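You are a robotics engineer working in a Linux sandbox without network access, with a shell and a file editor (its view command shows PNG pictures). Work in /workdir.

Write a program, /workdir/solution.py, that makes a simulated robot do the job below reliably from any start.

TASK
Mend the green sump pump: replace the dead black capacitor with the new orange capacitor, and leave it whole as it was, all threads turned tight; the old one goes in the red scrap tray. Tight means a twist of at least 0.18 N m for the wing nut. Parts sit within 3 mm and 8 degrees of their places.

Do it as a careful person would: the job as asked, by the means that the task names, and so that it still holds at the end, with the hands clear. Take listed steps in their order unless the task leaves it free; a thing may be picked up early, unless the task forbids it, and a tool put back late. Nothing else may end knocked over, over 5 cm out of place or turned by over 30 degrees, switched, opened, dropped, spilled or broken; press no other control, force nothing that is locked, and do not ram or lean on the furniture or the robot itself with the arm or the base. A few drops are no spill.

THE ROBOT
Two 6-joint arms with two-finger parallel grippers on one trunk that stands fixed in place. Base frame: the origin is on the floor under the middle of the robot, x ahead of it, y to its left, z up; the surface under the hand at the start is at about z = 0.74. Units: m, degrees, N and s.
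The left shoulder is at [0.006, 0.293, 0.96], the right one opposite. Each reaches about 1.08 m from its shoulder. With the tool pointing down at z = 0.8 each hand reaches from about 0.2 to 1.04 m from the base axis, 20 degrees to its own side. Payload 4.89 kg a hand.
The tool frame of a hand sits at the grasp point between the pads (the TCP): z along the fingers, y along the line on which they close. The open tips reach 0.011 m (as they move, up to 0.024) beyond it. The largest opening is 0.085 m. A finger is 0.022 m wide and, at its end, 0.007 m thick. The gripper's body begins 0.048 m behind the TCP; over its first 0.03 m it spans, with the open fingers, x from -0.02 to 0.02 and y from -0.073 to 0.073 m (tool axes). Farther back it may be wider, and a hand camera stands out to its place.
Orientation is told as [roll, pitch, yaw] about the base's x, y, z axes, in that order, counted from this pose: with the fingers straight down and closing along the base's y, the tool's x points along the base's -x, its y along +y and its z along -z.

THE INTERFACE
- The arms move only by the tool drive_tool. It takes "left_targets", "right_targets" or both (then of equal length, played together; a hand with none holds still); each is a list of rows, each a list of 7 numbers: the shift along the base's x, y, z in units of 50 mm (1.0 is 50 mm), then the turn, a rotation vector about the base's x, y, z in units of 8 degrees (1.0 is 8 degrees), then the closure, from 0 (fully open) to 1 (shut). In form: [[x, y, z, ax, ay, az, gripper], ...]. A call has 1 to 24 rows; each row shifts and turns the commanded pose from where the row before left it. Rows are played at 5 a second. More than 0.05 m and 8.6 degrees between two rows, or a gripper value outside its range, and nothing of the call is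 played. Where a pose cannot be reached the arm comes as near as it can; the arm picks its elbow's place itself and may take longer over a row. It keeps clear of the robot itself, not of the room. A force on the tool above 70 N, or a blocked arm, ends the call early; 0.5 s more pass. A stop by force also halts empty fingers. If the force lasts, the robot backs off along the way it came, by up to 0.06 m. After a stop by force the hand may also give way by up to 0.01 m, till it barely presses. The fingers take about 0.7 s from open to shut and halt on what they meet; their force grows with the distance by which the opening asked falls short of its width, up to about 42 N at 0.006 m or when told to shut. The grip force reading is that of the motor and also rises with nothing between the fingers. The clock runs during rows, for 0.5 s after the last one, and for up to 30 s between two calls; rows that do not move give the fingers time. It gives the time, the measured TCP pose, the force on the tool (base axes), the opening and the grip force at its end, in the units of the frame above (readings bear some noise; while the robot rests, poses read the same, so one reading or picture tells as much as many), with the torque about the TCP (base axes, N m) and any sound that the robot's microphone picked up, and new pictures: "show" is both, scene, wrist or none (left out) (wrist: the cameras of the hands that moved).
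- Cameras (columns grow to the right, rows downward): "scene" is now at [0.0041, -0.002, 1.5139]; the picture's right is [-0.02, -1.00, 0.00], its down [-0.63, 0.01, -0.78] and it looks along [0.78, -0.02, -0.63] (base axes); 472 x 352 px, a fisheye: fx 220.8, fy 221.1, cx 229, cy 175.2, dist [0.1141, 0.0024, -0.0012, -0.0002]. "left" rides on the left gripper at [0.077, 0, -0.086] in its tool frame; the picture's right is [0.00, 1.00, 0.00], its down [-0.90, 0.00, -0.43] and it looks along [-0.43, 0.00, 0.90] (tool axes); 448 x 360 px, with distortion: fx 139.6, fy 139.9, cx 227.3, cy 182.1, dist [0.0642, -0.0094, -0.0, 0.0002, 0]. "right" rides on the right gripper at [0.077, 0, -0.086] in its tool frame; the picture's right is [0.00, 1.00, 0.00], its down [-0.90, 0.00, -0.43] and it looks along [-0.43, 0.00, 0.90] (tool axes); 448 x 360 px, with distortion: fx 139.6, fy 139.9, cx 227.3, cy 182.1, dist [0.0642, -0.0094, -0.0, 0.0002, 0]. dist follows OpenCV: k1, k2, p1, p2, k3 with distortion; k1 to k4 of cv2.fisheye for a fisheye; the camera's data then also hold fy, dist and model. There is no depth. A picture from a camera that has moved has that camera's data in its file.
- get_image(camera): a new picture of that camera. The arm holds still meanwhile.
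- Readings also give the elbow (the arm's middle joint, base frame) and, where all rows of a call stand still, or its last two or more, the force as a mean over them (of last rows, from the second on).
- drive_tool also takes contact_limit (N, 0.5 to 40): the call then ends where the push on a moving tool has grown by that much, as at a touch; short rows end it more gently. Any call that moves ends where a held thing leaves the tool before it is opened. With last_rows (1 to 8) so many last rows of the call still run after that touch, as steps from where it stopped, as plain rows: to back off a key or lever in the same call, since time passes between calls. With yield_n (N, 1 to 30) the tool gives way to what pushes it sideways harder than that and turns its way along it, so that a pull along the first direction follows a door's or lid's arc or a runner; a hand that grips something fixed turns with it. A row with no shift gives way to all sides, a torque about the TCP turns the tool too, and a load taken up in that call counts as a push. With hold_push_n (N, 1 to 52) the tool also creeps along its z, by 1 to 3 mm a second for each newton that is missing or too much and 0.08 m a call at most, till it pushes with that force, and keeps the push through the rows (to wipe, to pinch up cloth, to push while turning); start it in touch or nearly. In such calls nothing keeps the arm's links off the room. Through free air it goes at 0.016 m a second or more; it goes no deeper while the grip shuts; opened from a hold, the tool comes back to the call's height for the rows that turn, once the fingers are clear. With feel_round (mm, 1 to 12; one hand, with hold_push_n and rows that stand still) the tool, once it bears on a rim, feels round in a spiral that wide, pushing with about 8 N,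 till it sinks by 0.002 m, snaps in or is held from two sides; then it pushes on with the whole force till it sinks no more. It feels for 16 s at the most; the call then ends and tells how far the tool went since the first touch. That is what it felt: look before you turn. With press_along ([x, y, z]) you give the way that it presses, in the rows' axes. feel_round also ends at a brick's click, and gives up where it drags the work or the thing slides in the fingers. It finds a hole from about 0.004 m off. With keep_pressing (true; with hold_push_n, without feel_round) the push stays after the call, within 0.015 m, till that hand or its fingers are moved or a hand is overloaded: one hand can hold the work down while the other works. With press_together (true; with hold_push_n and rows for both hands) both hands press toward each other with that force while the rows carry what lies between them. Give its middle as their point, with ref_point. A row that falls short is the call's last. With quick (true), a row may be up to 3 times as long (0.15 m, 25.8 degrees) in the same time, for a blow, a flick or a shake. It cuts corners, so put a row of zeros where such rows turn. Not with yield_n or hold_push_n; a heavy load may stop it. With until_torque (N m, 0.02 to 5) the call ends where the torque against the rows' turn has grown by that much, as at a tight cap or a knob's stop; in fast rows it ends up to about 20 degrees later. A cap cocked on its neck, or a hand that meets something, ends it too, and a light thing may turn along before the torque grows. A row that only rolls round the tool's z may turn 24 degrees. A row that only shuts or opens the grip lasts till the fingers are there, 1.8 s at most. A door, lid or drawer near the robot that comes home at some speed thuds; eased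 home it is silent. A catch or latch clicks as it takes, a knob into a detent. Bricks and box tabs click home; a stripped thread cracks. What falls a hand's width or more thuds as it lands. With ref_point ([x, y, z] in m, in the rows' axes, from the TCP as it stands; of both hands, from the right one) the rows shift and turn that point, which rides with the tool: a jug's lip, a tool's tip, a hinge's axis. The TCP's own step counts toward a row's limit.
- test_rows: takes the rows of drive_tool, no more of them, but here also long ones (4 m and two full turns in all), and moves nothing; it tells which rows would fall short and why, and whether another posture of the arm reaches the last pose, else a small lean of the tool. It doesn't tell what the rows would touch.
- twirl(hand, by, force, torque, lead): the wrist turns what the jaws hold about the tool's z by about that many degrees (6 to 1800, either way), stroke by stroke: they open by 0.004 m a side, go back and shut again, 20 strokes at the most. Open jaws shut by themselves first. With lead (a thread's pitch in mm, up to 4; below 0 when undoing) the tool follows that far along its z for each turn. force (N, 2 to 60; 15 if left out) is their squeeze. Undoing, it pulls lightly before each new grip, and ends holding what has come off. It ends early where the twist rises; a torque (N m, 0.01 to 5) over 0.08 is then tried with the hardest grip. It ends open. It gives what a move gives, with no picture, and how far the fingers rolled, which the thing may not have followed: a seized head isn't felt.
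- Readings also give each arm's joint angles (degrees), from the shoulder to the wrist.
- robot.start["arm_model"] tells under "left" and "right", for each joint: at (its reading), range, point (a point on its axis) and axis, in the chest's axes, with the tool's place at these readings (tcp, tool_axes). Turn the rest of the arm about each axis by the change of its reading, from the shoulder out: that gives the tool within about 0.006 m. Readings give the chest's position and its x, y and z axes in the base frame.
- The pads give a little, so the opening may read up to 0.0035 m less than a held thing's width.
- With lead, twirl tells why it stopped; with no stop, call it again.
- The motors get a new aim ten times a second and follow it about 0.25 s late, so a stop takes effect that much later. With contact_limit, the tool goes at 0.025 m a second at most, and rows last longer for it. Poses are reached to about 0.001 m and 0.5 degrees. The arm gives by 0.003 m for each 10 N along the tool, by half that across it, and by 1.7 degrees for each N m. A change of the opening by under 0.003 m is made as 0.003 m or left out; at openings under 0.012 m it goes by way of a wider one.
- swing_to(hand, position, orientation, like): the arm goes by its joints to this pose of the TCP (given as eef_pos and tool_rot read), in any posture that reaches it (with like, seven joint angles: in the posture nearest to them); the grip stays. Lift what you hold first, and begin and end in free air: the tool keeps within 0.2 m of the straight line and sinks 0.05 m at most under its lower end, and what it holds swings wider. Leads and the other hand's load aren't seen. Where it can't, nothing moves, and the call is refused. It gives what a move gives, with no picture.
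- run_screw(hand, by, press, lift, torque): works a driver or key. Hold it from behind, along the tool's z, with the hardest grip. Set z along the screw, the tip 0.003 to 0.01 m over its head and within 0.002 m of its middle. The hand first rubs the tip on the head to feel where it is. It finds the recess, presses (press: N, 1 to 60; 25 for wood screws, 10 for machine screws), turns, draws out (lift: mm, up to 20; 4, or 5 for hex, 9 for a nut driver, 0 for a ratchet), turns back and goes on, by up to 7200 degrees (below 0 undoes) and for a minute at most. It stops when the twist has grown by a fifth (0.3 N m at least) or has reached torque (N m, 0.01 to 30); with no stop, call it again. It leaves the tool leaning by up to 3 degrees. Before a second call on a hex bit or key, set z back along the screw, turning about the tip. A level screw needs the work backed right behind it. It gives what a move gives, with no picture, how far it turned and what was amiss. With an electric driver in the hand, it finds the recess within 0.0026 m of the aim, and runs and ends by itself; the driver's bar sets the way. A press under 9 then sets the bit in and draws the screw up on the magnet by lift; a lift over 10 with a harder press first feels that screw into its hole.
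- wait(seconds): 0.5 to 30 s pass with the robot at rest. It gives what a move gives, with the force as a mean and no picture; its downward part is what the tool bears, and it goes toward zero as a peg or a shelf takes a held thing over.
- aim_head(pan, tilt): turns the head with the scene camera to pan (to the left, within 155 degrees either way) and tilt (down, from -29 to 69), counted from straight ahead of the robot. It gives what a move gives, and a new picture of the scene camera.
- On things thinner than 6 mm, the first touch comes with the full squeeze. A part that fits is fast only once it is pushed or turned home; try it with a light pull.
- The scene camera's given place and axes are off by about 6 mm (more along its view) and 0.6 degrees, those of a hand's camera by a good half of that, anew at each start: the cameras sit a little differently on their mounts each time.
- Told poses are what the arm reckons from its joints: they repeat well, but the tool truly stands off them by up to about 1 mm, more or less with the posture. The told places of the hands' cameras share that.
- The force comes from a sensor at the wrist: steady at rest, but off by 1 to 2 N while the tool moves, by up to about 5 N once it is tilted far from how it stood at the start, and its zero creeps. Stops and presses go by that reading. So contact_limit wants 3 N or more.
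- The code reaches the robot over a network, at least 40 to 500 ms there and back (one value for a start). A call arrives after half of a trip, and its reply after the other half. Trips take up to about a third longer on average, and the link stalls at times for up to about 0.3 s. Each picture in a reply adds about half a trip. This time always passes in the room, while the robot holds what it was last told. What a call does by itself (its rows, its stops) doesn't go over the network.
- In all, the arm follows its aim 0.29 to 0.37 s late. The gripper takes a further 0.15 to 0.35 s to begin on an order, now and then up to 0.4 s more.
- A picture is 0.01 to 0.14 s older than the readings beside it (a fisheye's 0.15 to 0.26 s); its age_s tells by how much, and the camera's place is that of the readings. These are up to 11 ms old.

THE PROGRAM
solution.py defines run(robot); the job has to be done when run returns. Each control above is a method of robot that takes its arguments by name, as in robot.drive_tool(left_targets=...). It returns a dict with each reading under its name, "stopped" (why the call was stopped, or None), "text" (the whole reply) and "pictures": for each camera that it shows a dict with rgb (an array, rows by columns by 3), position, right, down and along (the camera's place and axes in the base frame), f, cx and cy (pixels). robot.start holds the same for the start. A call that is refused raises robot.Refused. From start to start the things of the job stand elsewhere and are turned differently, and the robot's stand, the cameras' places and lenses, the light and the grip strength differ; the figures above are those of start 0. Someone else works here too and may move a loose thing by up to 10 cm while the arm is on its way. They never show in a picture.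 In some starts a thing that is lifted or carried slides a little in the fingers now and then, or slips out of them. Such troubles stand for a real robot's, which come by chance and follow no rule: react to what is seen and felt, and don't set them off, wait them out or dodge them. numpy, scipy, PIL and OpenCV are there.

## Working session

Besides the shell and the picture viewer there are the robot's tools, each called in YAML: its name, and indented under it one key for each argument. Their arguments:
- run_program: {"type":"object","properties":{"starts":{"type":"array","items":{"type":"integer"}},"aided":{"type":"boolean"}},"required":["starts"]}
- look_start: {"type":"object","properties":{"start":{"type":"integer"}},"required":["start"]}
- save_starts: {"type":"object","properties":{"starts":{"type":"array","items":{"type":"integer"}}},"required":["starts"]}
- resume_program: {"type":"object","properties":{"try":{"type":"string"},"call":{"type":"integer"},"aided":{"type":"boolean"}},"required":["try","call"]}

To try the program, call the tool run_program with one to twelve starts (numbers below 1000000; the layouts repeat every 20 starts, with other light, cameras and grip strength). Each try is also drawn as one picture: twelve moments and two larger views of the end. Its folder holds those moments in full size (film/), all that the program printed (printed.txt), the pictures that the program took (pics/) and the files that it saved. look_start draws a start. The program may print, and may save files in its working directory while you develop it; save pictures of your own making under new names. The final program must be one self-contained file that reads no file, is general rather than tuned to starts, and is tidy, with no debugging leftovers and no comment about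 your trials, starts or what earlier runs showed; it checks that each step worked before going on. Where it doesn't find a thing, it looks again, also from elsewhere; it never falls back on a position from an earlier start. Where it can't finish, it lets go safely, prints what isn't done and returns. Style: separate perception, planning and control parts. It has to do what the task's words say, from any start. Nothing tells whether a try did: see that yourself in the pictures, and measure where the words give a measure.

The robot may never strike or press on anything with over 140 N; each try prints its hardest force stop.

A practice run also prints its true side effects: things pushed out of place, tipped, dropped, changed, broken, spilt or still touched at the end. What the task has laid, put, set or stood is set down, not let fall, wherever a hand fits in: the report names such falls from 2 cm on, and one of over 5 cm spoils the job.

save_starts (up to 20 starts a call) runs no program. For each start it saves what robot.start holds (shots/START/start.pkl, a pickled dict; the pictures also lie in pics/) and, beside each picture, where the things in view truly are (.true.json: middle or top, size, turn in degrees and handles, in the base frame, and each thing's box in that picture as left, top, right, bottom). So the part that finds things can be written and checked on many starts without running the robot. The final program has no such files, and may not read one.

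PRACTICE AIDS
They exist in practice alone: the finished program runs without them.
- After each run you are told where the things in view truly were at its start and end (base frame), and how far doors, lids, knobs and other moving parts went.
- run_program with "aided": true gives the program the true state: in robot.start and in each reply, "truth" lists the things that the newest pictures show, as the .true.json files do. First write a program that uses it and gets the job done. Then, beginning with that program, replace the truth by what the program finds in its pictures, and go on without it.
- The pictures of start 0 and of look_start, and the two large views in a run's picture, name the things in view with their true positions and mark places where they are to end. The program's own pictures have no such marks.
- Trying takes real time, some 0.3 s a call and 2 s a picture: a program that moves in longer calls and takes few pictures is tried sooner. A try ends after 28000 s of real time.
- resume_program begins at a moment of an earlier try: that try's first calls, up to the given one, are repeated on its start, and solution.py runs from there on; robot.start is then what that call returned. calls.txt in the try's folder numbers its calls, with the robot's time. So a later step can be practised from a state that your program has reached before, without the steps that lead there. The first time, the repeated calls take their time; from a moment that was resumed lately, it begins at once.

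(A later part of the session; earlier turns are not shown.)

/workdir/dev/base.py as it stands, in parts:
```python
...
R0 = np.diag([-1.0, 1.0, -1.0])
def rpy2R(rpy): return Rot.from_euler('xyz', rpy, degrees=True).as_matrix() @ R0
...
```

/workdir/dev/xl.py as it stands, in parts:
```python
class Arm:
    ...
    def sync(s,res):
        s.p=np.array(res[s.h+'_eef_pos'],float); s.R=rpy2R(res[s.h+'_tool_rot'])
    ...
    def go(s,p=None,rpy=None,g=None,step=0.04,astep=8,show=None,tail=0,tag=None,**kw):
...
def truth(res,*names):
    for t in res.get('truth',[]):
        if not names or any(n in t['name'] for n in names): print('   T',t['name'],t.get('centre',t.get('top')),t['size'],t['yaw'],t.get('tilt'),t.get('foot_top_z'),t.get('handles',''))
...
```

View /workdir/pics/a.png

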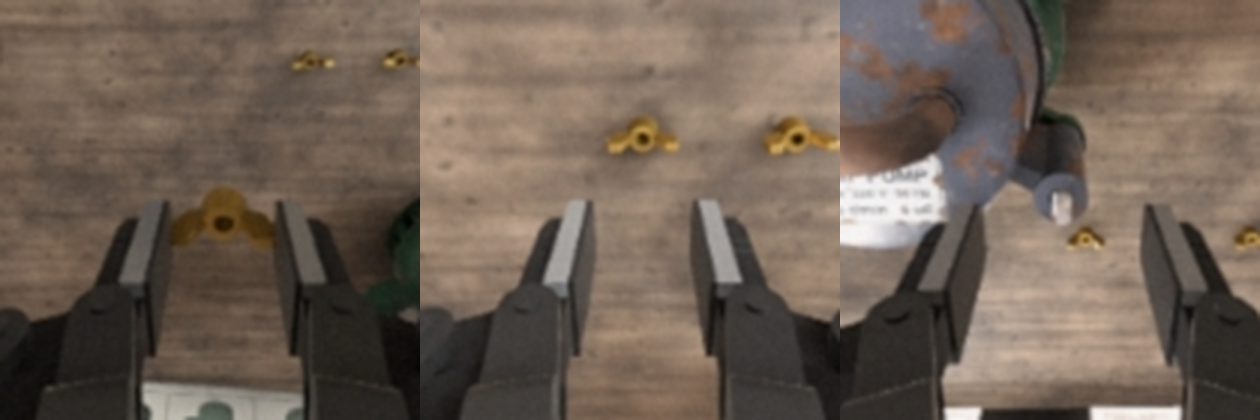

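```bash
cd /workdir && cat > dev/e1.py <<'E'
def run(robot):
    a=Arm(robot,'right')
    def e(tag,r): print(tag,'t',r['t'],'err',np.round((np.array(r['right_eef_pos'])-a.p)*1000,1),'rot',r['right_tool_rot'],r['stopped'] or '')
    e('go',a.go([0.6,-0.2,0.95],[0,0,0])); e('still',a.go(tail=2))
    for k in range(2):
        e('cl 1mm',a.go([0.6,-0.2,0.94],step=0.001,contact_limit=3)); e('still',a.go(tail=2))
        e('up',a.go([0.6,-0.2,0.95],step=0.002)); e('still',a.go(tail=2))
    for k in range(2):
        e('cl 4mm',a.go([0.6,-0.2,0.93],step=0.004,contact_limit=3)); e('still',a.go(tail=2))
        e('up',a.go([0.6,-0.2,0.95])); e('still',a.go(tail=2))
    for k in range(6):
        e('x+.3',a.go(a.p+[0.0003,0,0]))
    for k in range(6):
        e('x-.3',a.go(a.p-[0.0003,0,0]))
    for k in range(4):
        e('y+.3',a.go(a.p+[0,0.0003,0]))
    r=a.go([0.7,-0.2,1.02]); a.sync(r)
    for z,pitch in ((0.955,0),(0.975,0),(0.975,-3),(0.975,-5),(1.0,-8)):
        d=np.array([0.913,-0.13,z])-a.p
        r=robot.test_rows(right_targets=[list(d/0.05)+[0,pitch/8,0,0]]); print(z,pitch,r['text'][:500], [k for k in r])
    a.go([0.70,-0.13,1.0],g=1,tail=3); a.go([0.77,-0.13,0.93]);
    a.go([0.80,-0.13,0.93],step=0.002,contact_limit=4,tag='touch')
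    for k in range(8): r=a.go(a.p+[0.001,0,0],tail=2,tag='push')
    r=a.go([0.7,-0.13,0.93],show='wrist'); truth(r,'pump')
E
cat dev/base.py dev/xl.py dev/e1.py > solution.py
```

```text
(no output)
```

run_program:
  starts: [0]
  aided: true

```text
start 0: the program ran to its end; ended at 70 s after 52 calls; force stops 0; side effects: none; picture: runs/012_start0/film.png
truly, at the start (base frame, m): new orange capacitor middle [0.747, -0.329, 0.767], turned -178.0 degrees; sump pump cover middle [0.857, -0.13, 0.918], turned -90.0 degrees; wing nut middle [0.913, -0.13, 0.93], turned -90.0 degrees; wing nut middle [0.811, -0.071, 0.93], turned -90.0 degrees; wing nut middle [0.811, -0.189, 0.93], turned -90.0 degrees; red scrap tray top [0.743, 0.103, 0.744], turned -55.0 degrees
truly, at the end (base frame, m): new orange capacitor middle [0.747, -0.329, 0.767], turned -178.0 degrees; sump pump cover middle [0.857, -0.13, 0.918], turned -90.0 degrees; wing nut middle [0.913, -0.13, 0.93], turned -90.0 degrees; wing nut middle [0.811, -0.071, 0.93], turned -90.0 degrees; wing nut middle [0.811, -0.189, 0.93], turned -90.0 degrees; red scrap tray top [0.743, 0.103, 0.744], turned -55.0 degrees; green sump pump middle [0.854, -0.142, 0.836], turned -90.0 degrees; red scrap tray middle [0.743, 0.103, 0.755], turned -55.0 degrees
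x-.3 t 44.1 err [0.  0.5 0.3] rot [0.0, -0.1, -0.1] 
y+.3 t 45.2 err [0.  0.2 0.2] rot [0.0, -0.1, -0.1] 
y+.3 t 46.2 err [ 0.  -0.1  0.2] rot [0.0, -0.1, -0.1] 
y+.3 t 47.2 err [ 0.  -0.4  0.2] rot [0.0, -0.1, -0.1] 
y+.3 t 48.3 err [0.  0.2 0.1] rot [0.0, -0.1, -0.1] 
0.955 0 right hand would fall short: row 1 (row 1: joint 3 at its end (1 is at the shoulder); short by 0.01 m and 0.0 degrees; no clear posture reaches the last pose from here; it does with the tool turned by [21.0, -21.0, 0.0] degrees about the base axes) ['stopped', 'text', 'right hand would fall short', 'truth', 'pictures']
0.975 0 right hand would fall short: row 1 (row 1: joint 3 at its end (1 is at the shoulder); short by 0.016 m and 0.0 degrees; no clear posture reaches the last pose from here; it does with the tool turned by [21.0, -21.0, 0.0] degrees about the base axes) ['stopped', 'text', 'right hand would fall short', 'truth', 'pictures']
0.975 -3 every row is in reach ['stopped', 'text', 'every row is in reach', 'truth', 'pictures']
0.975 -5 every row is in reach ['stopped', 'text', 'every row is in reach', 'truth', 'pictures']
1.0 -8 every row is in reach ['stopped', 'text', 'every row is in reach', 'truth', 'pictures']
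touch t 56.6 p [0.7851, -0.1296, 0.9305] r [0.2, 0.2, -0.1] F [-1.5, 1.0, 0.0] T [-0.08, -0.17, 0.0] w 0.0 gf 31.6 row 11 (right hand): touch 
push t 58.1 p [0.7852, -0.1298, 0.9305] r [0.1, 0.3, -0.2] F [-4.3, 0.6, 0.8] T [-0.12, -0.07, -0.01] w 0.0 gf 31.0  
push t 59.5 p [0.7853, -0.129, 0.9304] r [0.2, 0.4, -0.1] F [-7.0, 2.3, 0.9] T [-0.03, -0.01, 0.01] w 0.0 gf 31.2  
push t 60.9 p [0.7854, -0.1289, 0.9305] r [0.2, 0.6, -0.1] F [-10.0, 2.2, 1.4] T [-0.05, 0.05, 0.0] w 0.0 gf 30.6  
push t 62.4 p [0.7855, -0.1289, 0.9305] r [0.2, 0.8, -0.1] F [-12.3, 1.8, 1.4] T [-0.04, 0.15, -0.01] w 0.0 gf 31.1  
push t 63.8 p [0.7856, -0.1289, 0.9305] r [0.2, 0.9, -0.1] F [-16.2, 1.3, 1.5] T [-0.03, 0.14, -0.02] w 0.0 gf 30.7  
push t 65.2 p [0.7859, -0.1285, 0.9306] r [0.2, 1.1, -0.1] F [-18.6, 2.3, 1.8] T [0.0, 0.24, -0.04] w 0.0 gf 31.0  
push t 66.7 p [0.7866, -0.1285, 0.9314] r [0.3, 1.1, -0.1] F [-19.8, 2.7, 2.6] T [0.02, 0.27, -0.04] w 0.0 gf 31.1  
push t 68.1 p [0.7874, -0.1282, 0.9316] r [0.2, 1.1, -0.2] F [-20.4, 1.8, 4.4] T [-0.08, 0.36, -0.06] w 0.0 gf 31.1  
   T sump pump cover [0.857, -0.13, 0.918] [0.137, 0.132, 0.092] -90.0 0 [0.872, 0.964] [[0.845, -0.13, 0.956]]
   T green sump pump [0.854, -0.142, 0.836] [0.186, 0.141, 0.192] -90.0 0 [0.74, 0.932]
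```

```bash
cd /workdir && d=$(ls -d runs/* | tail -1); echo $d; head -36 $d/printed.txt | cut -c1-190
```

```text
runs/012_start0
go t 2.8 err [-0.1  0.  -0.5] rot [-0.1, 0.1, -0.1] 
still t 4.2 err [-0.2  0.  -0.5] rot [0.0, -0.1, -0.1] 
cl 1mm t 7.3 err [ 0.2  0.1 -0.4] rot [0.0, -0.1, -0.1] 
still t 8.7 err [ 0.3  0.  -0.3] rot [0.0, -0.1, -0.1] 
up t 10.7 err [ 0.3  0.1 -0.1] rot [0.0, -0.1, -0.1] 
still t 12.2 err [ 0.4  0.1 -0.1] rot [0.0, -0.1, -0.1] 
cl 1mm t 15.2 err [ 0.5  0.4 -0.2] rot [0.0, -0.1, -0.1] 
still t 16.7 err [ 0.5  0.4 -0.2] rot [0.0, -0.1, -0.1] 
up t 18.7 err [0.3 0.1 0.2] rot [0.0, -0.1, -0.1] 
still t 20.1 err [0.3 0.1 0.2] rot [0.0, -0.1, -0.1] 
cl 4mm t 22.0 err [0.6 0.3 0.2] rot [0.0, -0.1, -0.1] 
still t 23.4 err [0.5 0.3 0.2] rot [0.0, -0.1, -0.1] 
up t 24.5 err [ 0.3  0.1 -0.1] rot [0.0, -0.1, -0.1] 
still t 25.9 err [0.3 0.1 0.2] rot [0.0, -0.1, -0.1] 
cl 4mm t 27.7 err [0.3 0.3 0.3] rot [0.0, -0.1, -0.1] 
still t 29.2 err [0.3 0.3 0.4] rot [0.0, -0.1, -0.1] 
up t 30.2 err [0.  0.1 0.1] rot [0.0, -0.1, -0.1] 
still t 31.7 err [0.1 0.1 0.2] rot [0.0, -0.1, -0.1] 
x+.3 t 32.7 err [-0.2  0.1  0.2] rot [0.0, -0.1, -0.1] 
x+.3 t 33.8 err [0.5 0.4 0.1] rot [0.0, 0.0, -0.1] 
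x+.3 t 34.8 err [0.2 0.4 0.2] rot [0.0, -0.1, -0.1] 
x+.3 t 35.8 err [-0.1  0.4  0.2] rot [0.0, -0.1, -0.1] 
x+.3 t 36.9 err [-0.4  0.4  0.2] rot [0.0, -0.1, -0.1] 
x+.3 t 37.9 err [0.3 0.4 0.1] rot [0.0, 0.0, -0.1] 
x-.3 t 38.9 err [0.6 0.4 0.2] rot [0.0, -0.1, -0.1] 
x-.3 t 40.0 err [-0.4  0.2  0.3] rot [0.0, -0.1, -0.1] 
x-.3 t 41.0 err [-0.1  0.2  0.2] rot [0.0, -0.1, -0.1] 
x-.3 t 42.0 err [0.2 0.2 0.2] rot [0.0, -0.1, -0.1] 
x-.3 t 43.1 err [0.5 0.2 0.2] rot [0.0, -0.1, -0.1] 
x-.3 t 44.1 err [0.  0.5 0.3] rot [0.0, -0.1, -0.1] 
y+.3 t 45.2 err [0.  0.2 0.2] rot [0.0, -0.1, -0.1] 
y+.3 t 46.2 err [ 0.  -0.1  0.2] rot [0.0, -0.1, -0.1] 
y+.3 t 47.2 err [ 0.  -0.4  0.2] rot [0.0, -0.1, -0.1] 
y+.3 t 48.3 err [0.  0.2 0.1] rot [0.0, -0.1, -0.1] 
0.955 0 right hand would fall short: row 1 (row 1: joint 3 at its end (1 is at the shoulder); short by 0.01 m and 0.0 degrees; no clear posture reaches the last pose from here; it does with 
0.975 0 right hand would fall short: row 1 (row 1: joint 3 at its end (1 is at the shoulder); short by 0.016 m and 0.0 degrees; no clear posture reaches the last pose from here; it does with
```

```bash
cd /workdir && cat > dev/xl.py <<'E'
def G(w): return float(np.clip(1-w/0.085,0,1))
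def tip(w): return float(np.interp(w,[0,0.015,0.032,0.05,0.085],[0.024,0.0243,0.0235,0.0207,0.0108]))
def truth(res,*names):
    for t in res.get('truth',[]):
        if not names or any(n in t['name'] for n in names): print('   T',t['name'],t.get('centre',t.get('top')),t['yaw'],t.get('tilt'),t.get('foot_top_z'))
def orient(yaw,lean=(0,0)):
    return Rot.from_rotvec([-lean[1]*-1.0,-lean[0],0],degrees=True).as_matrix()@Rot.from_euler('z',yaw,degrees=True).as_matrix()@R0
class Hand:
    def __init__(s,robot,side):
        s.r=robot; s.h=side; s.res=robot.start; s.g=G(robot.start[side+'_width']); s.sync()
        s.yaw=robot.start[side+'_tool_rot'][2]; s.lean=np.zeros(2)
    def __getitem__(s,k): return np.array(s.res[s.h+'_'+k])
    def sync(s):
        s.p=s['eef_pos']; s.R=rpy2R(s['tool_rot'])
    def say(s,tag):
        res=s.res;h=s.h
        extra=[l[:150] for l in res['text'].split('\n') if not l.startswith(('t:','left_','right_','chest','head','right joints','left joints','stopped in row'))]
        print(tag,'t',res['t'],'p',res[h+'_eef_pos'],'r',res[h+'_tool_rot'],'F',res[h+'_ft_force'],'T',res[h+'_torque'],'w',res[h+'_width'],'gf',res[h+'_finger_force'],(res['stopped'] or '').replace('stopped in row','row').replace('the force on the tool changed by as much as was asked','touch').split(';')[0][:90],extra or '')
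    def play(s,rows,show=None,**kw):
        while rows:
            a={s.h+'_targets':[[float(x) for x in r] for r in rows[:24]]}; rows=rows[24:]
            if show and not rows: a['show']=show
            s.res=s.r.drive_tool(**a,**kw)
            if s.res['stopped']: break
        return s.res
    def still(s,n=1,g=None):
        if g is not None: s.g=g
        return [[0,0,0,0,0,0,s.g]]*n
    def roll(s,deg,per=23.5):
        n=int(np.ceil(abs(deg)/per)); ax=-s.R[:,2]
        s.yaw+=deg; s.R=Rot.from_rotvec(ax*deg,degrees=True).as_matrix()@s.R
        return [[0,0,0,*(ax*deg/n/8),s.g]]*n
    def go(s,p=None,yaw=None,lean=None,g=None,step=0.04,tail=0,tag=None,show=None,**kw):
        p=s.p if p is None else np.array(p,float); yaw=s.yaw if yaw is None else yaw; lean=s.lean if lean is None else np.array(lean,float)
        if g is not None: s.g=g
        n=int(max(1,np.ceil(np.linalg.norm(p-s.p)/step),np.ceil((abs(yaw-s.yaw)+np.linalg.norm(lean-s.lean))/8)))
        rows=[];R=s.R
        for k in range(1,n+1):
            Rk=orient(s.yaw+(yaw-s.yaw)*k/n,s.lean+(lean-s.lean)*k/n)
            rows.append([*((p-s.p)/n/0.05),*(Rot.from_matrix(Rk@R.T).as_rotvec(degrees=True)/8),s.g]); R=Rk
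        s.p,s.R,s.yaw,s.lean=p,R,yaw,lean
        s.play(rows+s.still(tail),show,**kw)
        e=s['eef_pos']-s.p
        if s.res['stopped']: s.p=s['eef_pos']
        elif np.linalg.norm(s['ft_force'])<2.5: s.p=s.p+e-np.clip(e,-0.0005,0.0005)
        if tag or s.res['stopped']: s.say(tag or 'STOP')
        return s.res
E
cat > dev/e1.py <<'E'
def run(robot):
    a=Hand(robot,'right')
    def st(n):
        r=robot.get_image(camera='right'); print('   ',[ (t['centre'],t['yaw'],t['tilt']) for t in r['truth'] if 'nut' in t['name'] and np.hypot(t['centre'][0]-n[0],t['centre'][1]-n[1])<0.03])
    gc,go=G(0.029),G(0.040)
    n=np.array([0.811,-0.189])
    a.go([*n,1.0],0,g=go,tail=3)
    for zt in (0.939,0.937,0.935,0.933,0.931):
        a.go([*n,zt+0.0235],tail=1); a.play(a.still(2,G(0.024))); a.say('prof %.3f'%zt); a.play(a.still(1,go))
    for n,tl,zt in ((np.array([0.811,-0.189]),0,0.9308),(np.array([0.913,-0.13]),4.5,0.933)):
        d=n-[0.06,-0.42]; az=np.degrees(np.arctan2(d[1],d[0])); lean=d/np.linalg.norm(d)*tl
        ax=orient(0,lean)[:,2]; P=np.array([*n,zt+0.002])-ax*(0.0235-0.002)
        a.go([a.p[0]-0.02,a.p[1],1.0],g=go); a.go([P[0]-0.02,P[1],1.0],0,lean); a.go(P+[0,0,0.015]); a.go(P,step=0.003,contact_limit=4,tag='down')
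        a.play(a.still(1,gc)+a.roll(az+6)+a.still()); a.say('first')
        for k in range(12):
            a.play(a.still(1,go)+a.roll(-180)+a.still()+a.still(1,gc)+a.roll(180)+a.still())
            if k in (0,5,9,10,11) or a.res['stopped']: a.say('undo%d'%k)
            if k>=9: st(n)
        a.go(P+[0,0,0.012],step=0.002,contact_limit=6,tag='off'); st(n)
        a.go(P,step=0.001,contact_limit=3,tag='on'); st(n)
        a.play(a.still(1,go)); st(n); a.go(P)
        for k in range(14):
            a.play(a.still(2,gc)); y0=a.yaw; j0=a['joint angles'][6]
            if k<9: a.play(a.roll(-180)+a.still(),until_torque=0.1)
            else: a.play(a.roll(-180,8)+a.still(),until_torque=0.08)
            if k in (0,1,5) or k>8 or a.res['stopped']: a.say('do%d'%k); st(n)
            if a.res['stopped']:
                a.yaw=y0-(a['joint angles'][6]-j0); a.R=orient(a.yaw,a.lean); break
            a.play(a.still(1,go)+a.roll(180)+a.still())
        a.play(a.still(2,1.0))
        for k in range(10):
            a.play(a.roll(-4)+a.still(2)); a.say('tight')
            if abs(a['torque'][2])>0.45: break
        a.play(a.still(1,go)); st(n); a.go(P+[0,0,0.015]); a.go(yaw=0)
E
cat dev/base.py dev/xl.py dev/e1.py > solution.py
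```

```text
(no output)
```

run_program:
  starts: [0]
  aided: true

```text
start 0: the program ran to its end; ended at 445 s after 182 calls; force stops 0; side effects: none; picture: runs/013_start0/film.png
truly, at the start (base frame, m): new orange capacitor middle [0.747, -0.329, 0.767], turned -178.0 degrees; sump pump cover middle [0.857, -0.13, 0.918], turned -90.0 degrees; wing nut middle [0.913, -0.13, 0.93], turned -90.0 degrees; wing nut middle [0.811, -0.071, 0.93], turned -90.0 degrees; wing nut middle [0.811, -0.189, 0.93], turned -90.0 degrees; red scrap tray top [0.743, 0.103, 0.744], turned -55.0 degrees
truly, at the end (base frame, m): new orange capacitor middle [0.747, -0.329, 0.767], turned -178.0 degrees; sump pump cover middle [0.857, -0.13, 0.918], turned -91.0 degrees; wing nut middle [0.913, -0.13, 0.93], turned -103.0 degrees; wing nut middle [0.812, -0.071, 0.93], turned -90.0 degrees; wing nut middle [0.811, -0.188, 0.93], turned -97.0 degrees; red scrap tray top [0.743, 0.103, 0.744], turned -55.0 degrees; green sump pump middle [0.854, -0.142, 0.836], turned -91.0 degrees; leaflet middle [1.109, -0.385, 0.873], turned -104.0 degrees; red scrap tray middle [0.743, 0.103, 0.755], turned -55.0 degrees
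0)]
tight t 425.6 p [0.9122, -0.1317, 0.9568] r [-0.5, 4.9, -162.3] F [-1.3, 1.2, -0.8] T [-0.13, -0.15, 0.05] w 0.03 gf 41.9  
tight t 427.1 p [0.9122, -0.1319, 0.957] r [-1.2, 4.7, -165.4] F [0.2, 3.4, -0.2] T [-0.19, -0.13, 0.12] w 0.03 gf 42.6  
tight t 428.1 p [0.9121, -0.132, 0.957] r [-1.3, 4.7, -165.5] F [0.3, 3.8, -0.2] T [-0.2, -0.13, 0.11] w 0.03 gf 41.6  ['right hand out of reach, approached as far as the arm can: row 1 (row 1: joint 6 at its end (1 is at the shoulder); short by 0.001 m and 5.0 degrees)']
tight t 429.1 p [0.9122, -0.132, 0.957] r [-1.4, 4.6, -165.5] F [-2.2, 5.7, -0.2] T [-0.15, -0.08, 0.08] w 0.03 gf 41.9  ['right hand out of reach, approached as far as the arm can: row 1 (row 1: joint 6 at its end (1 is at the shoulder); short by 0.001 m and 4.0 degrees)']
tight t 430.2 p [0.9122, -0.132, 0.9571] r [-1.4, 4.6, -165.5] F [-2.3, 5.7, 0.3] T [-0.15, -0.1, 0.07] w 0.0297 gf 41.1  ['right hand out of reach, approached as far as the arm can: row 1 (row 1: joint 6 at its end (1 is at the shoulder); short by 0.001 m and 4.0 degrees)']
tight t 431.2 p [0.912, -0.1323, 0.9572] r [-1.8, 4.9, -165.7] F [-2.8, 7.1, 1.0] T [-0.17, 0.03, 0.12] w 0.0297 gf 42.0  ['right hand out of reach, approached as far as the arm can: row 1 (row 1: joint 6 at its end (1 is at the shoulder); short by 0.001 m and 4.0 degrees)']
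tight t 432.2 p [0.9118, -0.1324, 0.9571] r [-1.9, 4.9, -165.7] F [-1.9, 9.0, 0.4] T [-0.14, -0.01, 0.11] w 0.0297 gf 41.3  ['right hand out of reach, approached as far as the arm can: row 1 (row 1: joint 6 at its end (1 is at the shoulder); short by 0.001 m and 4.0 degrees)']
tight t 433.3 p [0.9118, -0.1325, 0.9572] r [-2.1, 4.9, -165.8] F [-1.6, 9.1, 0.4] T [-0.12, -0.07, 0.15] w 0.0297 gf 41.8  ['right hand out of reach, approached as far as the arm can: row 1 (row 1: joint 6 at its end (1 is at the shoulder); short by 0.001 m and 4.0 degrees)']
tight t 434.3 p [0.9118, -0.1327, 0.9573] r [-2.3, 5.0, -165.8] F [0.2, 11.6, -0.6] T [0.03, -0.1, 0.15] w 0.0297 gf 41.7  ['right hand out of reach, approached as far as the arm can: row 1 (row 1: joint 6 at its end (1 is at the shoulder); short by 0.001 m and 4.0 degrees)']
tight t 435.4 p [0.9123, -0.133, 0.9572] r [-2.4, 4.9, -165.8] F [-1.9, 13.0, 0.4] T [0.06, -0.11, 0.14] w 0.0292 gf 42.1  ['right hand out of reach, approached as far as the arm can: row 1 (row 1: joint 6 at its end (1 is at the shoulder); short by 0.001 m and 4.0 degrees)']
    [([0.913, -0.13, 0.93], -103.0, 0)]
```

```bash
cd /workdir && d=$(ls -d runs/* | tail -1); echo $d; head -c -2900 $d/printed.txt | cut -c1-200
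```

```text
runs/013_start0
prof 0.939 t 6.3 p [0.8114, -0.1885, 0.9636] r [-0.1, -0.1, -0.1] F [-0.4, 0.8, 2.1] T [-0.01, 0.01, 0.01] w 0.0224 gf 0.1 row 2 (right hand): the held thing left the tool 
prof 0.937 t 11.5 p [0.8112, -0.1898, 0.9622] r [-0.2, -0.1, -0.2] F [-0.9, -2.7, 0.7] T [-0.08, -0.05, 0.01] w 0.0292 gf 25.1  
prof 0.935 t 16.6 p [0.8115, -0.1899, 0.9592] r [-0.4, -0.1, -0.3] F [-1.0, -1.9, 0.9] T [-0.33, -0.08, 0.0] w 0.0305 gf 40.3  
prof 0.933 t 21.8 p [0.8113, -0.1898, 0.9574] r [-0.2, 0.0, -0.3] F [-0.4, -1.7, -0.1] T [-0.16, 0.02, 0.03] w 0.0313 gf 40.6  
prof 0.931 t 26.8 p [0.8115, -0.1899, 0.9557] r [-0.3, 0.0, -0.3] F [-0.4, -2.4, 0.6] T [-0.28, -0.01, 0.02] w 0.0316 gf 40.8  
down t 33.6 p [0.8113, -0.1884, 0.9545] r [-0.3, 0.0, -0.3] F [0.0, 0.2, 0.6] T [-0.07, -0.01, 0.01] w 0.0405 gf 0.1  
first t 35.6 p [0.8114, -0.1898, 0.9548] r [-0.3, 0.0, 22.6] F [-0.5, -2.4, 0.6] T [-0.1, 0.01, -0.02] w 0.0316 gf 20.6  
undo0 t 41.8 p [0.8109, -0.1901, 0.955] r [-0.2, 0.0, 23.0] F [-3.9, -2.8, 2.3] T [-0.19, 0.01, -0.05] w 0.0321 gf 19.7  
undo5 t 73.1 p [0.8109, -0.19, 0.9548] r [-0.3, -0.1, 22.9] F [-3.8, -3.4, 0.8] T [-0.06, -0.03, -0.03] w 0.0321 gf 20.1  
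undo9 t 99.3 p [0.8109, -0.19, 0.955] r [-0.2, 0.1, 22.7] F [-3.7, -3.2, 2.5] T [-0.09, 0.01, -0.01] w 0.0321 gf 20.2  
    [([0.811, -0.189, 0.935], -66.0, 0)]
undo10 t 106.2 p [0.8109, -0.19, 0.9553] r [-0.4, -0.1, 22.9] F [-4.3, -2.9, 2.2] T [-0.15, -0.06, -0.02] w 0.0321 gf 20.0  
    [([0.811, -0.189, 0.936], 114.0, 0)]
undo11 t 113.1 p [0.811, -0.1896, 0.9549] r [-0.2, -0.1, 23.0] F [-1.0, -2.4, 2.0] T [-0.21, -0.04, -0.02] w 0.0316 gf 19.6  
    [([0.811, -0.188, 0.936], -66.0, 0)]
off t 115.5 p [0.8111, -0.1888, 0.966] r [-0.1, -0.2, 23.0] F [-0.4, 1.0, -0.3] T [-0.17, -0.06, -0.02] w 0.0316 gf 20.0  
    [([0.811, -0.188, 0.947], -66.0, 0)]
on t 118.5 p [0.8111, -0.1892, 0.9594] r [-0.2, -0.2, 23.0] F [-0.5, 0.0, 0.5] T [-0.12, -0.08, 0.0] w 0.0316 gf 20.4 row 11 (right hand): touch 
    [([0.811, -0.188, 0.941], -66.0, 0)]
    [([0.811, -0.189, 0.936], -67.0, 0)]
do0 t 125.9 p [0.8113, -0.1901, 0.9542] r [-0.1, -0.3, -157.1] F [-0.8, -2.1, 0.8] T [-0.17, -0.07, 0.04] w 0.0316 gf 20.2  
    [([0.811, -0.189, 0.935], 113.0, 0)]
do1 t 133.8 p [0.8112, -0.19, 0.954] r [0.1, -0.3, -156.9] F [-0.8, -2.4, 1.2] T [-0.09, -0.1, 0.04] w 0.0316 gf 20.4  
    [([0.811, -0.189, 0.935], -67.0, 0)]
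do5 t 164.9 p [0.8112, -0.1899, 0.9542] r [0.0, -0.2, -156.9] F [-0.2, -2.1, 0.9] T [-0.15, -0.02, 0.04] w 0.0321 gf 19.9  
    [([0.811, -0.189, 0.933], -65.0, 0)]
do9 t 202.7 p [0.8113, -0.1898, 0.9537] r [0.1, -0.5, -156.9] F [-0.4, -2.2, 0.2] T [-0.23, 0.0, 0.03] w 0.0321 gf 19.5  
    [([0.811, -0.189, 0.931], -64.0, 0)]
do10 t 214.1 p [0.8109, -0.1896, 0.9543] r [0.0, -0.3, -157.0] F [-0.8, -2.1, 0.4] T [-0.15, -0.08, 0.04] w 0.0321 gf 20.0  
    [([0.811, -0.189, 0.93], 116.0, 0)]
do11 t 225.4 p [0.8109, -0.1897, 0.9543] r [0.0, -0.3, -157.1] F [-1.0, -2.3, 0.6] T [-0.18, -0.07, 0.07] w 0.0321 gf 19.9  
    [([0.811, -0.189, 0.93], -64.0, 0)]
do12 t 231.9 p [0.8115, -0.1895, 0.9547] r [-0.3, -0.1, 12.9] F [-0.3, 0.8, -0.3] T [-0.24, -0.12, -0.1] w 0.0321 gf 19.7 row 3 (right hand): the torque grew by the amount asked 
    [([0.811, -0.189, 0.93], -74.0, 0)]
tight t 235.2 p [0.8115, -0.1895, 0.9547] r [-0.3, -0.1, 9.6] F [-1.0, 0.3, 0.2] T [-0.17, -0.1, 0.15] w 0.0321 gf 39.9  
tight t 236.6 p [0.8115, -0.1895, 0.9547] r [-0.3, -0.1, 5.7] F [-0.3, 0.3, 0.0] T [-0.02, -0.04, 0.1] w 0.0321 gf 40.0  
tight t 238.1 p [0.8115, -0.1895, 0.9548] r [-0.3, -0.2, 1.6] F [-0.8, -0.1, 0.1] T [0.0, -0.13, 0.15] w 0.0321 gf 40.6  
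tight t 239.5 p [0.8115, -0.1896, 0.9548] r [-0.2, -0.2, -2.2] F [-0.7, 0.5, 0.3] T [-0.29, -0.12, 0.21] w 0.0321 gf 40.0  
tight t 240.9 p [0.8115, -0.1896, 0.9548] r [-0.2, -0.2, -6.0] F [-0.9, 1.3, -0.2] T [-0.16, -0.13, 0.3] w 0.0321 gf 40.1  
tight t 242.4 p [0.8115, -0.1896, 0.9551] r [-0.2, -0.2, -10.3] F [0.0, 0.5, 0.1] T [-0.16, -0.11, 0.29] w 0.0321 gf 40.2  
tight t 243.8 p [0.8115, -0.1896, 0.9554] r [-0.2, -0.2, -14.0] F [-0.7, 0.4, 3.0] T [-0.15, -0.11, 0.24] w 0.0316 gf 39.3  
tight t 245.3 p [0.8114, -0.1896, 0.9558] r [-0.2, -0.3, -18.4] F [-0.4, 0.6, 3.3] T [-0.16, -0.03, 0.18] w 0.0316 gf 37.6  
tight t 246.7 p [0.8115, -0.1897, 0.9561] r [-0.2, -0.3, -22.4] F [-1.2, 0.4, 2.9] T [-0.08, -0.16, 0.12] w 0.0313 gf 37.2  
tight t 248.1 p [0.8116, -0.1898, 0.9564] r [-0.3, -0.1, -26.7] F [-1.0, 0.8, 4.1] T [-0.19, -0.14, 0.04] w 0.0308 gf 34.6  
    [([0.811, -0.189, 0.93], -97.0, 0)]
down t 258.2 p [0.9117, -0.1313, 0.9563] r [1.1, -4.4, -0.3] F [0.0, 0.8, -0.3] T [-0.13, -0.01, 0.01] w 0.04 gf 0.1  
first t 260.1 p [0.9117, -0.1318, 0.9571] r [-0.8, -4.5, 24.6] F [-1.0, -2.2, 1.2] T [-0.14, -0.03, -0.03] w 0.0313 gf 19.5  
undo0 t 266.3 p [0.9118, -0.1314, 0.9586] r [-0.7, -4.6, 24.7] F [-0.4, -2.5, 3.2] T [-0.04, 0.02, -0.05] w 0.0308 gf 17.8  
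undo5 t 299.2 p [0.9119, -0.1314, 0.9587] r [-0.6, -4.6, 24.3] F [-0.3, -2.3, 3.4] T [-0.08, 0.01, -0.05] w 0.0316 gf 18.1  
undo9 t 323.1 p [0.9114, -0.1307, 0.9561] r [3.4, -2.5, -36.6] F [-0.6, 0.9, -0.5] T [-0.16, -0.07, 0.01] w 0.0292 gf 0.1 row 17 (right hand): the held thing left the tool 
    [([0.913, -0.13, 0.935], 129.0, 0)]
undo10 t 325.9 p [0.9116, -0.1319, 0.9559] r [-1.0, 4.5, -165.4] F [-0.6, 1.0, -0.3] T [-0.17, -0.1, -0.01] w 0.0405 gf 0.1  ['right hand out of reach, approached as far as the arm can: row 7 (row 7: 
    [([0.913, -0.13, 0.935], 129.0, 0)]
undo11 t 327.4 p [0.9115, -0.132, 0.9563] r [-1.0, 4.6, -165.3] F [-0.8, 1.2, -0.3] T [-0.2, -0.12, -0.02] w 0.0405 gf 0.0  ['right hand out of reach, approached as far as the arm can: row 2 (row 2: j
    [([0.913, -0.13, 0.935], 129.0, 0)]
off t 329.3 p [0.9129, -0.1321, 0.9612] r [-1.0, 4.6, -165.7] F [-0.9, 0.3, -0.3] T [-0.06, -0.13, 0.0] w 0.0297 gf 0.1 row 6 (right hand): the held thing left the tool 
    [([0.913, -0.13, 0.935], 162.0, 0)]
on t 331.5 p [0.9121, -0.1311, 0.9566] r [-1.0, 4.6, -165.7] F [-0.2, 0.3, -0.4] T [-0.07, -0.04, 0.02] w 0.0297 gf 0.2  
    [([0.913, -0.13, 0.935], 162.0, 0)]
    [([0.913, -0.13, 0.935], 162.0, 0)]
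do0 t 336.9 p [0.9121, -0.1313, 0.9567] r [-1.0, 4.6, -165.7] F [-0.5, 0.3, -0.2] T [-0.07, -0.07, 0.01] w 0.0297 gf 0.0  ['right hand out of reach, approached as far as the arm can: row 1 (row 1: joi
    [([0.913, -0.13, 0.935], 162.0, 0)]
do1 t 345.0 p [0.9121, -0.1318, 0.9564] r [-1.3, 4.7, -165.5] F [-0.4, -0.4, -0.8] T [-0.13, -0.12, 0.01] w 0.0305 gf 1.6  
    [([0.913, -0.13, 0.934], 80.0, 0)]
do5 t 374.9 p [0.9124, -0.132, 0.9556] r [-1.2, 4.8, -165.6] F [-0.6, 1.0, -2.5] T [-0.17, -0.05, 0.01] w 0.0305 gf 2.2  
    [([0.913,
```

```bash
cd /workdir && cat > dev/e1.py <<'E'
def run(robot):
    a=Hand(robot,'right')
    def st(n):
        r=robot.get_image(camera='right'); print('   ',[ (t['centre'],t['yaw'],t['tilt']) for t in r['truth'] if 'nut' in t['name'] and np.hypot(t['centre'][0]-n[0],t['centre'][1]-n[1])<0.03])
    gc,go=G(0.007),G(0.040)
    def q7(): return a['joint angles'][6]
    for n,tl in ((np.array([0.913,-0.131]),4.5),(np.array([0.811,-0.190]),0)):
        d=n-[0.06,-0.42]; az=np.degrees(np.arctan2(d[1],d[0])); lean=d/np.linalg.norm(d)*tl
        ax=orient(0,lean)[:,2]
        def P(zt): return np.array([*n,zt+0.003])-ax*(0.0243-0.003)
        a.go([a.p[0]-0.02,a.p[1],1.0],g=go); a.go([P(0)[0]-0.02,P(0)[1],1.0],-90,lean); a.go(P(0.95)); a.go(P(0.934),step=0.003,contact_limit=4,tag='down')
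        a.play(a.still(1,gc)+a.still()); a.say('closed')
        for k in range(3): a.play(a.roll(8)+a.still(2)); a.say('loosen')
        S=q7()+168
        a.play(a.roll(S)+a.still()); a.say('first'); st(n); tot=S+24
        for k in range(6):
            a.play(a.still(1,go)+a.roll(-336)+a.still()); tot+=360; a.go(P(0.9335+min(tot/360,6)*0.001-0.0005))
            a.play(a.still(1,gc)+a.roll(336)+a.still())
            if k in (0,4,5) or a.res['stopped']: a.say('undo%d'%k); st(n)
        a.play(a.still(1,go)+a.roll(az-a.yaw)+a.still()); a.go(P(0.9375)); a.play(a.still(2,1.0)); a.say('grip'); st(n)
        a.go(P(0.95),step=0.002,contact_limit=6,tag='off',show='wrist'); st(n)
        for o in ((0,2),(2,0),(0,1),(1,0),(0,-1),(-1,0),(0,0)):
            o=np.array([*o,0])/1000
            a.go(P(0.947)+o,tail=1); a.go(P(0.938)+o,step=0.001,contact_limit=3); print(o,np.round((a['eef_pos']-P(0.9375))*1000,1),a['ft_force'],a['width'])
            if o.any(): a.go([*a.p[:2],P(0.947)[2]],step=0.002)
        a.play(a.still(1,go)); st(n); a.go(P(0.9385)); y=a.yaw
        a.play(a.still(1,gc)+a.roll(-(168-q7()))+a.still()); st(n)
        for k in range(8):
            a.play(a.still(1,go)+a.roll(336)+a.still()); a.go(P(max(0.9335,0.938-k*0.001)))
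            a.play(a.still(1,gc)); y0=a.yaw; j0=q7()
            a.play(a.roll(-336,23.5 if k<4 else 14.1)+(a.still() if k<4 else []),until_torque=0.1)
            if k in (0,) or k>3 or a.res['stopped']: a.say('do%d'%k); st(n)
            if a.res['stopped']:
                a.yaw=y0-(q7()-j0); a.R=orient(a.yaw,a.lean); break
        if q7()>100:
            a.play(a.still(1,go)+a.roll(190)+a.still()+a.still(1,gc)); 
        for k in range(25):
            a.play(a.roll(-5)+a.still(2)); print('tight',a['tool_rot'][2],a['torque'],a['ft_force'],a['width'],a['finger_force'],[l for l in a.res['text'].split('\n') if 'heard' in l])
            if a['torque'][2]>(0.3 if tl else 1.2) or 'crack' in a.res['text'] or q7()>168: break
        a.play(a.still(1,go)); st(n); a.go(P(0.95)); a.go(yaw=0)
E
cat dev/base.py dev/xl.py dev/e1.py > solution.py
```

```text
(no output)
```

run_program:
  starts: [0]
  aided: true

```text
start 0: the program ran to its end; ended at 480 s after 213 calls; force stops 0; side effects: none; picture: runs/014_start0/film.png
truly, at the start (base frame, m): new orange capacitor middle [0.747, -0.329, 0.767], turned -178.0 degrees; sump pump cover middle [0.857, -0.13, 0.918], turned -90.0 degrees; wing nut middle [0.913, -0.13, 0.93], turned -90.0 degrees; wing nut middle [0.811, -0.071, 0.93], turned -90.0 degrees; wing nut middle [0.811, -0.189, 0.93], turned -90.0 degrees; red scrap tray top [0.743, 0.103, 0.744], turned -55.0 degrees
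truly, at the end (base frame, m): new orange capacitor middle [0.747, -0.329, 0.767], turned -178.0 degrees; sump pump cover middle [0.857, -0.13, 0.918], turned -90.0 degrees; wing nut middle [0.913, -0.13, 0.93], turned 158.0 degrees; wing nut middle [0.811, -0.071, 0.93], turned -90.0 degrees; wing nut middle [0.811, -0.189, 0.93], turned 108.0 degrees; red scrap tray top [0.743, 0.103, 0.744], turned -55.0 degrees; green sump pump middle [0.853, -0.142, 0.836], turned -90.0 degrees; red scrap tray middle [0.743, 0.103, 0.755], turned -55.0 degrees; leaflet middle [1.109, -0.385, 0.873], turned -104.0 degrees
.3 0.4 0.7] [-1.1 -0.7 -0.6] 0.0035
STOP t 341.5 p [0.812, -0.1903, 0.966] r [0.0, 0.0, 17.9] F [-0.8, 0.3, 0.1] T [-0.07, -0.07, 0.0] w 0.0035 gf 38.4 row 9 (right hand): touch 
[0.001 0.    0.   ] [ 1.  -0.3  4.2] [-0.8  0.3  0.1] 0.0035
[ 0.    -0.001  0.   ] [ 0.4 -0.3  1.2] [-0.3  0.8  0.2] 0.0035
[-0.001  0.     0.   ] [-0.4  0.   0.6] [ 0.3  0.8 -0.5] 0.0035
STOP t 359.2 p [0.8112, -0.1898, 0.9617] r [0.0, 0.1, 17.9] F [-1.0, 0.2, -0.2] T [-0.04, -0.06, 0.0] w 0.0035 gf 38.1 row 10 (right hand): touch 
[0. 0. 0.] [ 0.2  0.2 -0.1] [-1.   0.2 -0.2] 0.0035
    [([0.811, -0.189, 0.936], -162.0, 0)]
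    [([0.811, -0.189, 0.935], 27.0, 0)]
do0 t 377.9 p [0.8114, -0.1903, 0.9619] r [-0.3, 0.0, -160.9] F [-0.2, 0.4, -1.0] T [-0.09, -0.02, 0.04] w 0.0073 gf 1.6  
    [([0.811, -0.189, 0.935], 28.0, 0)]
do4 t 427.8 p [0.8111, -0.1901, 0.958] r [-0.1, 0.1, -160.8] F [-0.6, 0.6, -0.4] T [-0.12, -0.08, 0.03] w 0.0081 gf 1.0  
    [([0.811, -0.189, 0.931], 30.0, 0)]
do5 t 439.5 p [0.8112, -0.1899, 0.9574] r [-0.1, 0.0, -0.2] F [-0.7, 1.3, -0.4] T [-0.21, -0.12, 0.02] w 0.0073 gf 0.0 row 14 (right hand): the torque grew by the amount asked 
    [([0.811, -0.189, 0.93], 179.0, 0)]
tight -4.5 [-0.19 -0.1   0.01] [-0.7  1.1 -0.2] 0.0067 0.0 []
tight -9.6 [-0.18 -0.11  0.02] [-0.6  0.8 -0.6] 0.0073 1.1 []
tight -14.8 [-0.16 -0.1   0.01] [-0.7  1.  -0.3] 0.0065 0.1 []
tight -19.4 [-0.11 -0.1   0.03] [-0.6  0.3 -0.2] 0.0073 1.9 []
tight -24.6 [-0.19 -0.09  0.08] [-0.7  1.  -0.6] 0.0073 4.1 []
tight -29.5 [-0.16 -0.09  0.06] [-0.6  0.9 -0.6] 0.0081 3.6 []
tight -33.8 [-0.11 -0.12  0.4 ] [-1.   0.6 -0.3] 0.0097 18.5 []
tight -38.8 [-0.1  -0.11  0.52] [-0.3  0.4 -0.3] 0.01 22.0 []
tight -43.6 [-0.17 -0.19  0.52] [-0.6  0.5  0.1] 0.0105 23.5 []
tight -48.9 [-0.1  -0.18  0.51] [-1.8  0.2  0.3] 0.0111 22.8 []
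tight -53.5 [-0.15 -0.2   0.67] [-2.3  0.4  0.5] 0.0119 25.6 []
tight -58.6 [-0.21 -0.32  0.71] [-1.3  0.4 -0.4] 0.0124 27.8 []
tight -63.6 [-0.14 -0.18  0.6 ] [-0.4  0.4 -0.6] 0.0127 26.1 []
tight -68.3 [-0.16 -0.16  0.84] [-2.   0.4  0.5] 0.0135 29.0 []
tight -72.9 [-0.3  -0.28  1.01] [-1.6  0.7  0.2] 0.0135 41.8 []
tight -78.0 [-0.27 -0.23  0.99] [ 0.4  0.  -0.1] 0.0135 42.1 []
tight -82.7 [-0.43 -0.27  1.08] [-0.3  0.6 -0.8] 0.0132 42.4 []
tight -87.7 [-0.34 -0.32  1.16] [-1.8  1.1  0.2] 0.0135 41.6 []
tight -92.5 [-0.03 -0.11  1.2 ] [-1.6  4.9  1.3] 0.0135 42.0 []
tight -97.4 [-0.34 -0.21  1.26] [-1.7  1.8  0.2] 0.014 42.3 []
    [([0.811, -0.189, 0.93], 108.0, 0)]
```

```bash
cd /workdir && d=$(ls -d runs/* | tail -1); echo $d; head -c -2900 $d/printed.txt | cut -c1-190 | grep -v "^STOP"
```

```text
runs/014_start0
down t 8.7 p [0.9113, -0.1313, 0.9581] r [4.4, 1.6, -89.8] F [0.1, 0.4, 1.0] T [-0.08, 0.03, 0.01] w 0.04 gf 0.1  
closed t 10.3 p [0.9113, -0.1312, 0.9581] r [4.4, 1.6, -89.8] F [-0.1, 0.6, 1.0] T [-0.13, 0.0, 0.0] w 0.0059 gf 0.0  
loosen t 11.8 p [0.9118, -0.1314, 0.9585] r [4.4, 0.8, -82.0] F [2.6, -0.3, 0.4] T [-0.06, -0.01, -0.06] w 0.0067 gf 1.8  
loosen t 13.2 p [0.912, -0.131, 0.9587] r [4.3, 0.2, -73.9] F [0.1, 0.4, 0.2] T [-0.08, -0.03, -0.04] w 0.0067 gf 1.3  
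loosen t 14.7 p [0.9119, -0.1311, 0.9586] r [4.7, -0.4, -66.2] F [-1.0, 0.6, 0.1] T [-0.13, -0.09, -0.03] w 0.0065 gf 0.9  
first t 17.9 p [0.9117, -0.1316, 0.958] r [-1.3, 4.3, 178.2] F [0.2, -0.1, -0.4] T [-0.09, 0.05, -0.04] w 0.0065 gf 0.9  
    [([0.913, -0.13, 0.931], 171.0, 0)]
undo0 t 30.0 p [0.9122, -0.1314, 0.9593] r [-1.5, 4.3, 178.0] F [-0.5, 0.3, 0.1] T [-0.08, -0.08, -0.01] w 0.0076 gf 0.0  
    [([0.913, -0.13, 0.932], 178.0, 0)]
undo4 t 73.2 p [0.9117, -0.1315, 0.9626] r [-1.6, 4.5, 178.0] F [-0.5, 0.4, 1.1] T [-0.12, -0.07, -0.04] w 0.0076 gf 1.0  
    [([0.913, -0.13, 0.936], 169.0, 0)]
undo5 t 84.0 p [0.9117, -0.1315, 0.9635] r [-1.5, 4.2, 178.2] F [-0.6, 0.9, -0.2] T [-0.17, -0.08, -0.01] w 0.0067 gf 0.0  
    [([0.913, -0.13, 0.936], 171.0, 0)]
grip t 90.5 p [0.912, -0.1316, 0.9616] r [-0.2, -4.4, 18.6] F [-0.4, 0.7, 0.6] T [-0.11, -0.06, 0.0] w 0.0035 gf 38.2  
    [([0.913, -0.13, 0.936], -161.0, 0)]
off t 92.9 p [0.9114, -0.1315, 0.9745] r [-0.2, -4.4, 18.6] F [-0.4, 0.7, -0.9] T [-0.13, -0.07, -0.03] w 0.0035 gf 37.8  
    [([0.912, -0.13, 0.949], -161.0, 0)]
[0.    0.002 0.   ] [0.1 1.6 5. ] [0.1 0.2 0.7] 0.0035
[0.002 0.    0.   ] [2.  0.6 4.6] [-0.7  0.6  0.4] 0.0035
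[0.    0.001 0.   ] [-0.   0.3  3.9] [0.5 0.4 0.6] 0.0035
[0.001 0.    0.   ] [1.1 0.4 1.3] [-0.4  0.4  0.1] 0.0035
[ 0.    -0.001  0.   ] [ 0.3 -0.2  4. ] [ 0.   1.3 -0.3] 0.0035
[-0.001  0.     0.   ] [-0.9 -0.5  4.9] [0.2 0.8 0.4] 0.0035
[0. 0. 0.] [ 0.9  0.1 -0.2] [-0.4  0.9 -0.3] 0.0035
    [([0.913, -0.13, 0.936], -161.0, 0)]
    [([0.913, -0.13, 0.935], 30.0, 0)]
do0 t 147.7 p [0.9112, -0.1319, 0.9627] r [0.5, 4.4, -157.9] F [-0.7, 0.2, -0.1] T [-0.17, -0.02, 0.0] w 0.0067 gf 1.4  
    [([0.913, -0.13, 0.935], 31.0, 0)]
do4 t 202.8 p [0.9114, -0.1322, 0.9583] r [0.2, 4.6, -157.9] F [-0.9, 0.6, -0.3] T [-0.2, -0.05, 0.03] w 0.0067 gf 1.2  
    [([0.913, -0.13, 0.931], 31.0, 0)]
do5 t 214.8 p [0.9112, -0.1318, 0.9581] r [1.3, -4.0, 0.8] F [0.5, 1.2, -0.2] T [-0.18, 0.06, 0.02] w 0.0124 gf 0.0 row 14 (right hand): the torque grew by the amount asked 
    [([0.913, -0.13, 0.93], 180.0, 0)]
tight -3.1 [-0.17 -0.07 -0.02] [-0.5  1.1 -0.4] 0.0065 0.1 []
tight -8.0 [-0.19 -0.05  0.02] [-0.7  2.4 -0.7] 0.0073 2.7 []
tight -13.1 [-0.14 -0.05  0.03] [-0.4  0.8  0.1] 0.0073 0.1 []
tight -18.2 [-0.13 -0.1  -0.01] [-0.5  0.8 -0.5] 0.0076 0.3 []
tight -23.3 [-0.27 -0.06  0.02] [ 0.   2.1 -0.1] 0.0073 1.9 []
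tight -28.2 [-0.11 -0.09  0.04] [-0.6  0.6  0.1] 0.0084 2.1 []
tight -32.2 [-0.24  0.04  0.54] [ 1.   1.4 -0.3] 0.0076 25.9 []
    [([0.913, -0.13, 0.93], 158.0, 0)]
down t 239.3 p [0.8106, -0.1898, 0.9581] r [0.0, 0.2, -89.1] F [-0.3, 0.4, 0.2] T [-0.08, -0.05, 0.01] w 0.0405 gf 0.0  
closed t 241.0 p [0.8106, -0.1897, 0.9581] r [0.0, 0.2, -89.1] F [-0.7, 0.7, 0.5] T [-0.12, -0.12, 0.02] w 0.0067 gf 0.0  
loosen t 242.4 p [0.8111, -0.1899, 0.9582] r [0.1, 0.2, -81.4] F [1.9, -0.2, 0.6] T [-0.08, -0.13, -0.02] w 0.0073 gf 1.6  
loosen t 243.8 p [0.8108, -0.1899, 0.9582] r [0.3, 0.2, -73.2] F [1.6, 1.2, 0.4] T [-0.23, -0.18, 0.0] w 0.0073 gf 1.2  
loosen t 245.3 p [0.8113, -0.19, 0.9583] r [0.1, 0.2, -65.3] F [0.7, 0.8, 0.5] T [-0.15, -0.07, 0.0] w 0.0073 gf 0.6  
first t 248.6 p [0.811, -0.1899, 0.9584] r [-0.1, 0.1, 174.9] F [-0.4, 0.7, 0.1] T [-0.13, -0.11, -0.01] w 0.0073 gf 1.8  
    [([0.811, -0.189, 0.931], 165.0, 0)]
undo0 t 259.3 p [0.8108, -0.1899, 0.9594] r [0.0, 0.1, 175.1] F [-0.5, 0.8, 0.0] T [-0.15, -0.11, -0.01] w 0.0067 gf 1.4  
    [([0.811, -0.189, 0.932], 167.0, 0)]
undo4 t 301.9 p [0.8107, -0.1899, 0.9632] r [0.1, 0.3, 175.0] F [0.7, 1.9, -0.2] T [-0.09, -0.1, -0.03] w 0.0073 gf 0.8  
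    [([0.811, -0.189, 0.936], 166.0, 0)]
undo5 t 312.9 p [0.811, -0.19, 0.9632] r [0.1, 0.1, 175.0] F [-0.2, 0.9, 0.2] T [-0.15, -0.03, 0.0] w 0.0065 gf 0.1  
    [([0.811, -0.189, 0.936], 168.0, 0)]
grip t 319.4 p [0.8109, -0.1899, 0.9618] r [0.0, 0.0, 17.9] F [-0.5, 0.6, -0.4] T [-0.1, -0.08, 0.03] w 0.0035 gf 37.5  
    [([0.811, -0.189, 0.936], -162.0, 0)]
off t 321.8 p [0.8107, -0.1899, 0.9745] r [0.0, 0.0, 17.9] F [-0.7, 1.0, -1.2] T [-0.16, -0.09, 0.0] w 0.0035 gf 37.9  
    [([0.811, -0.189, 0.949], -162.0, 0)]
```

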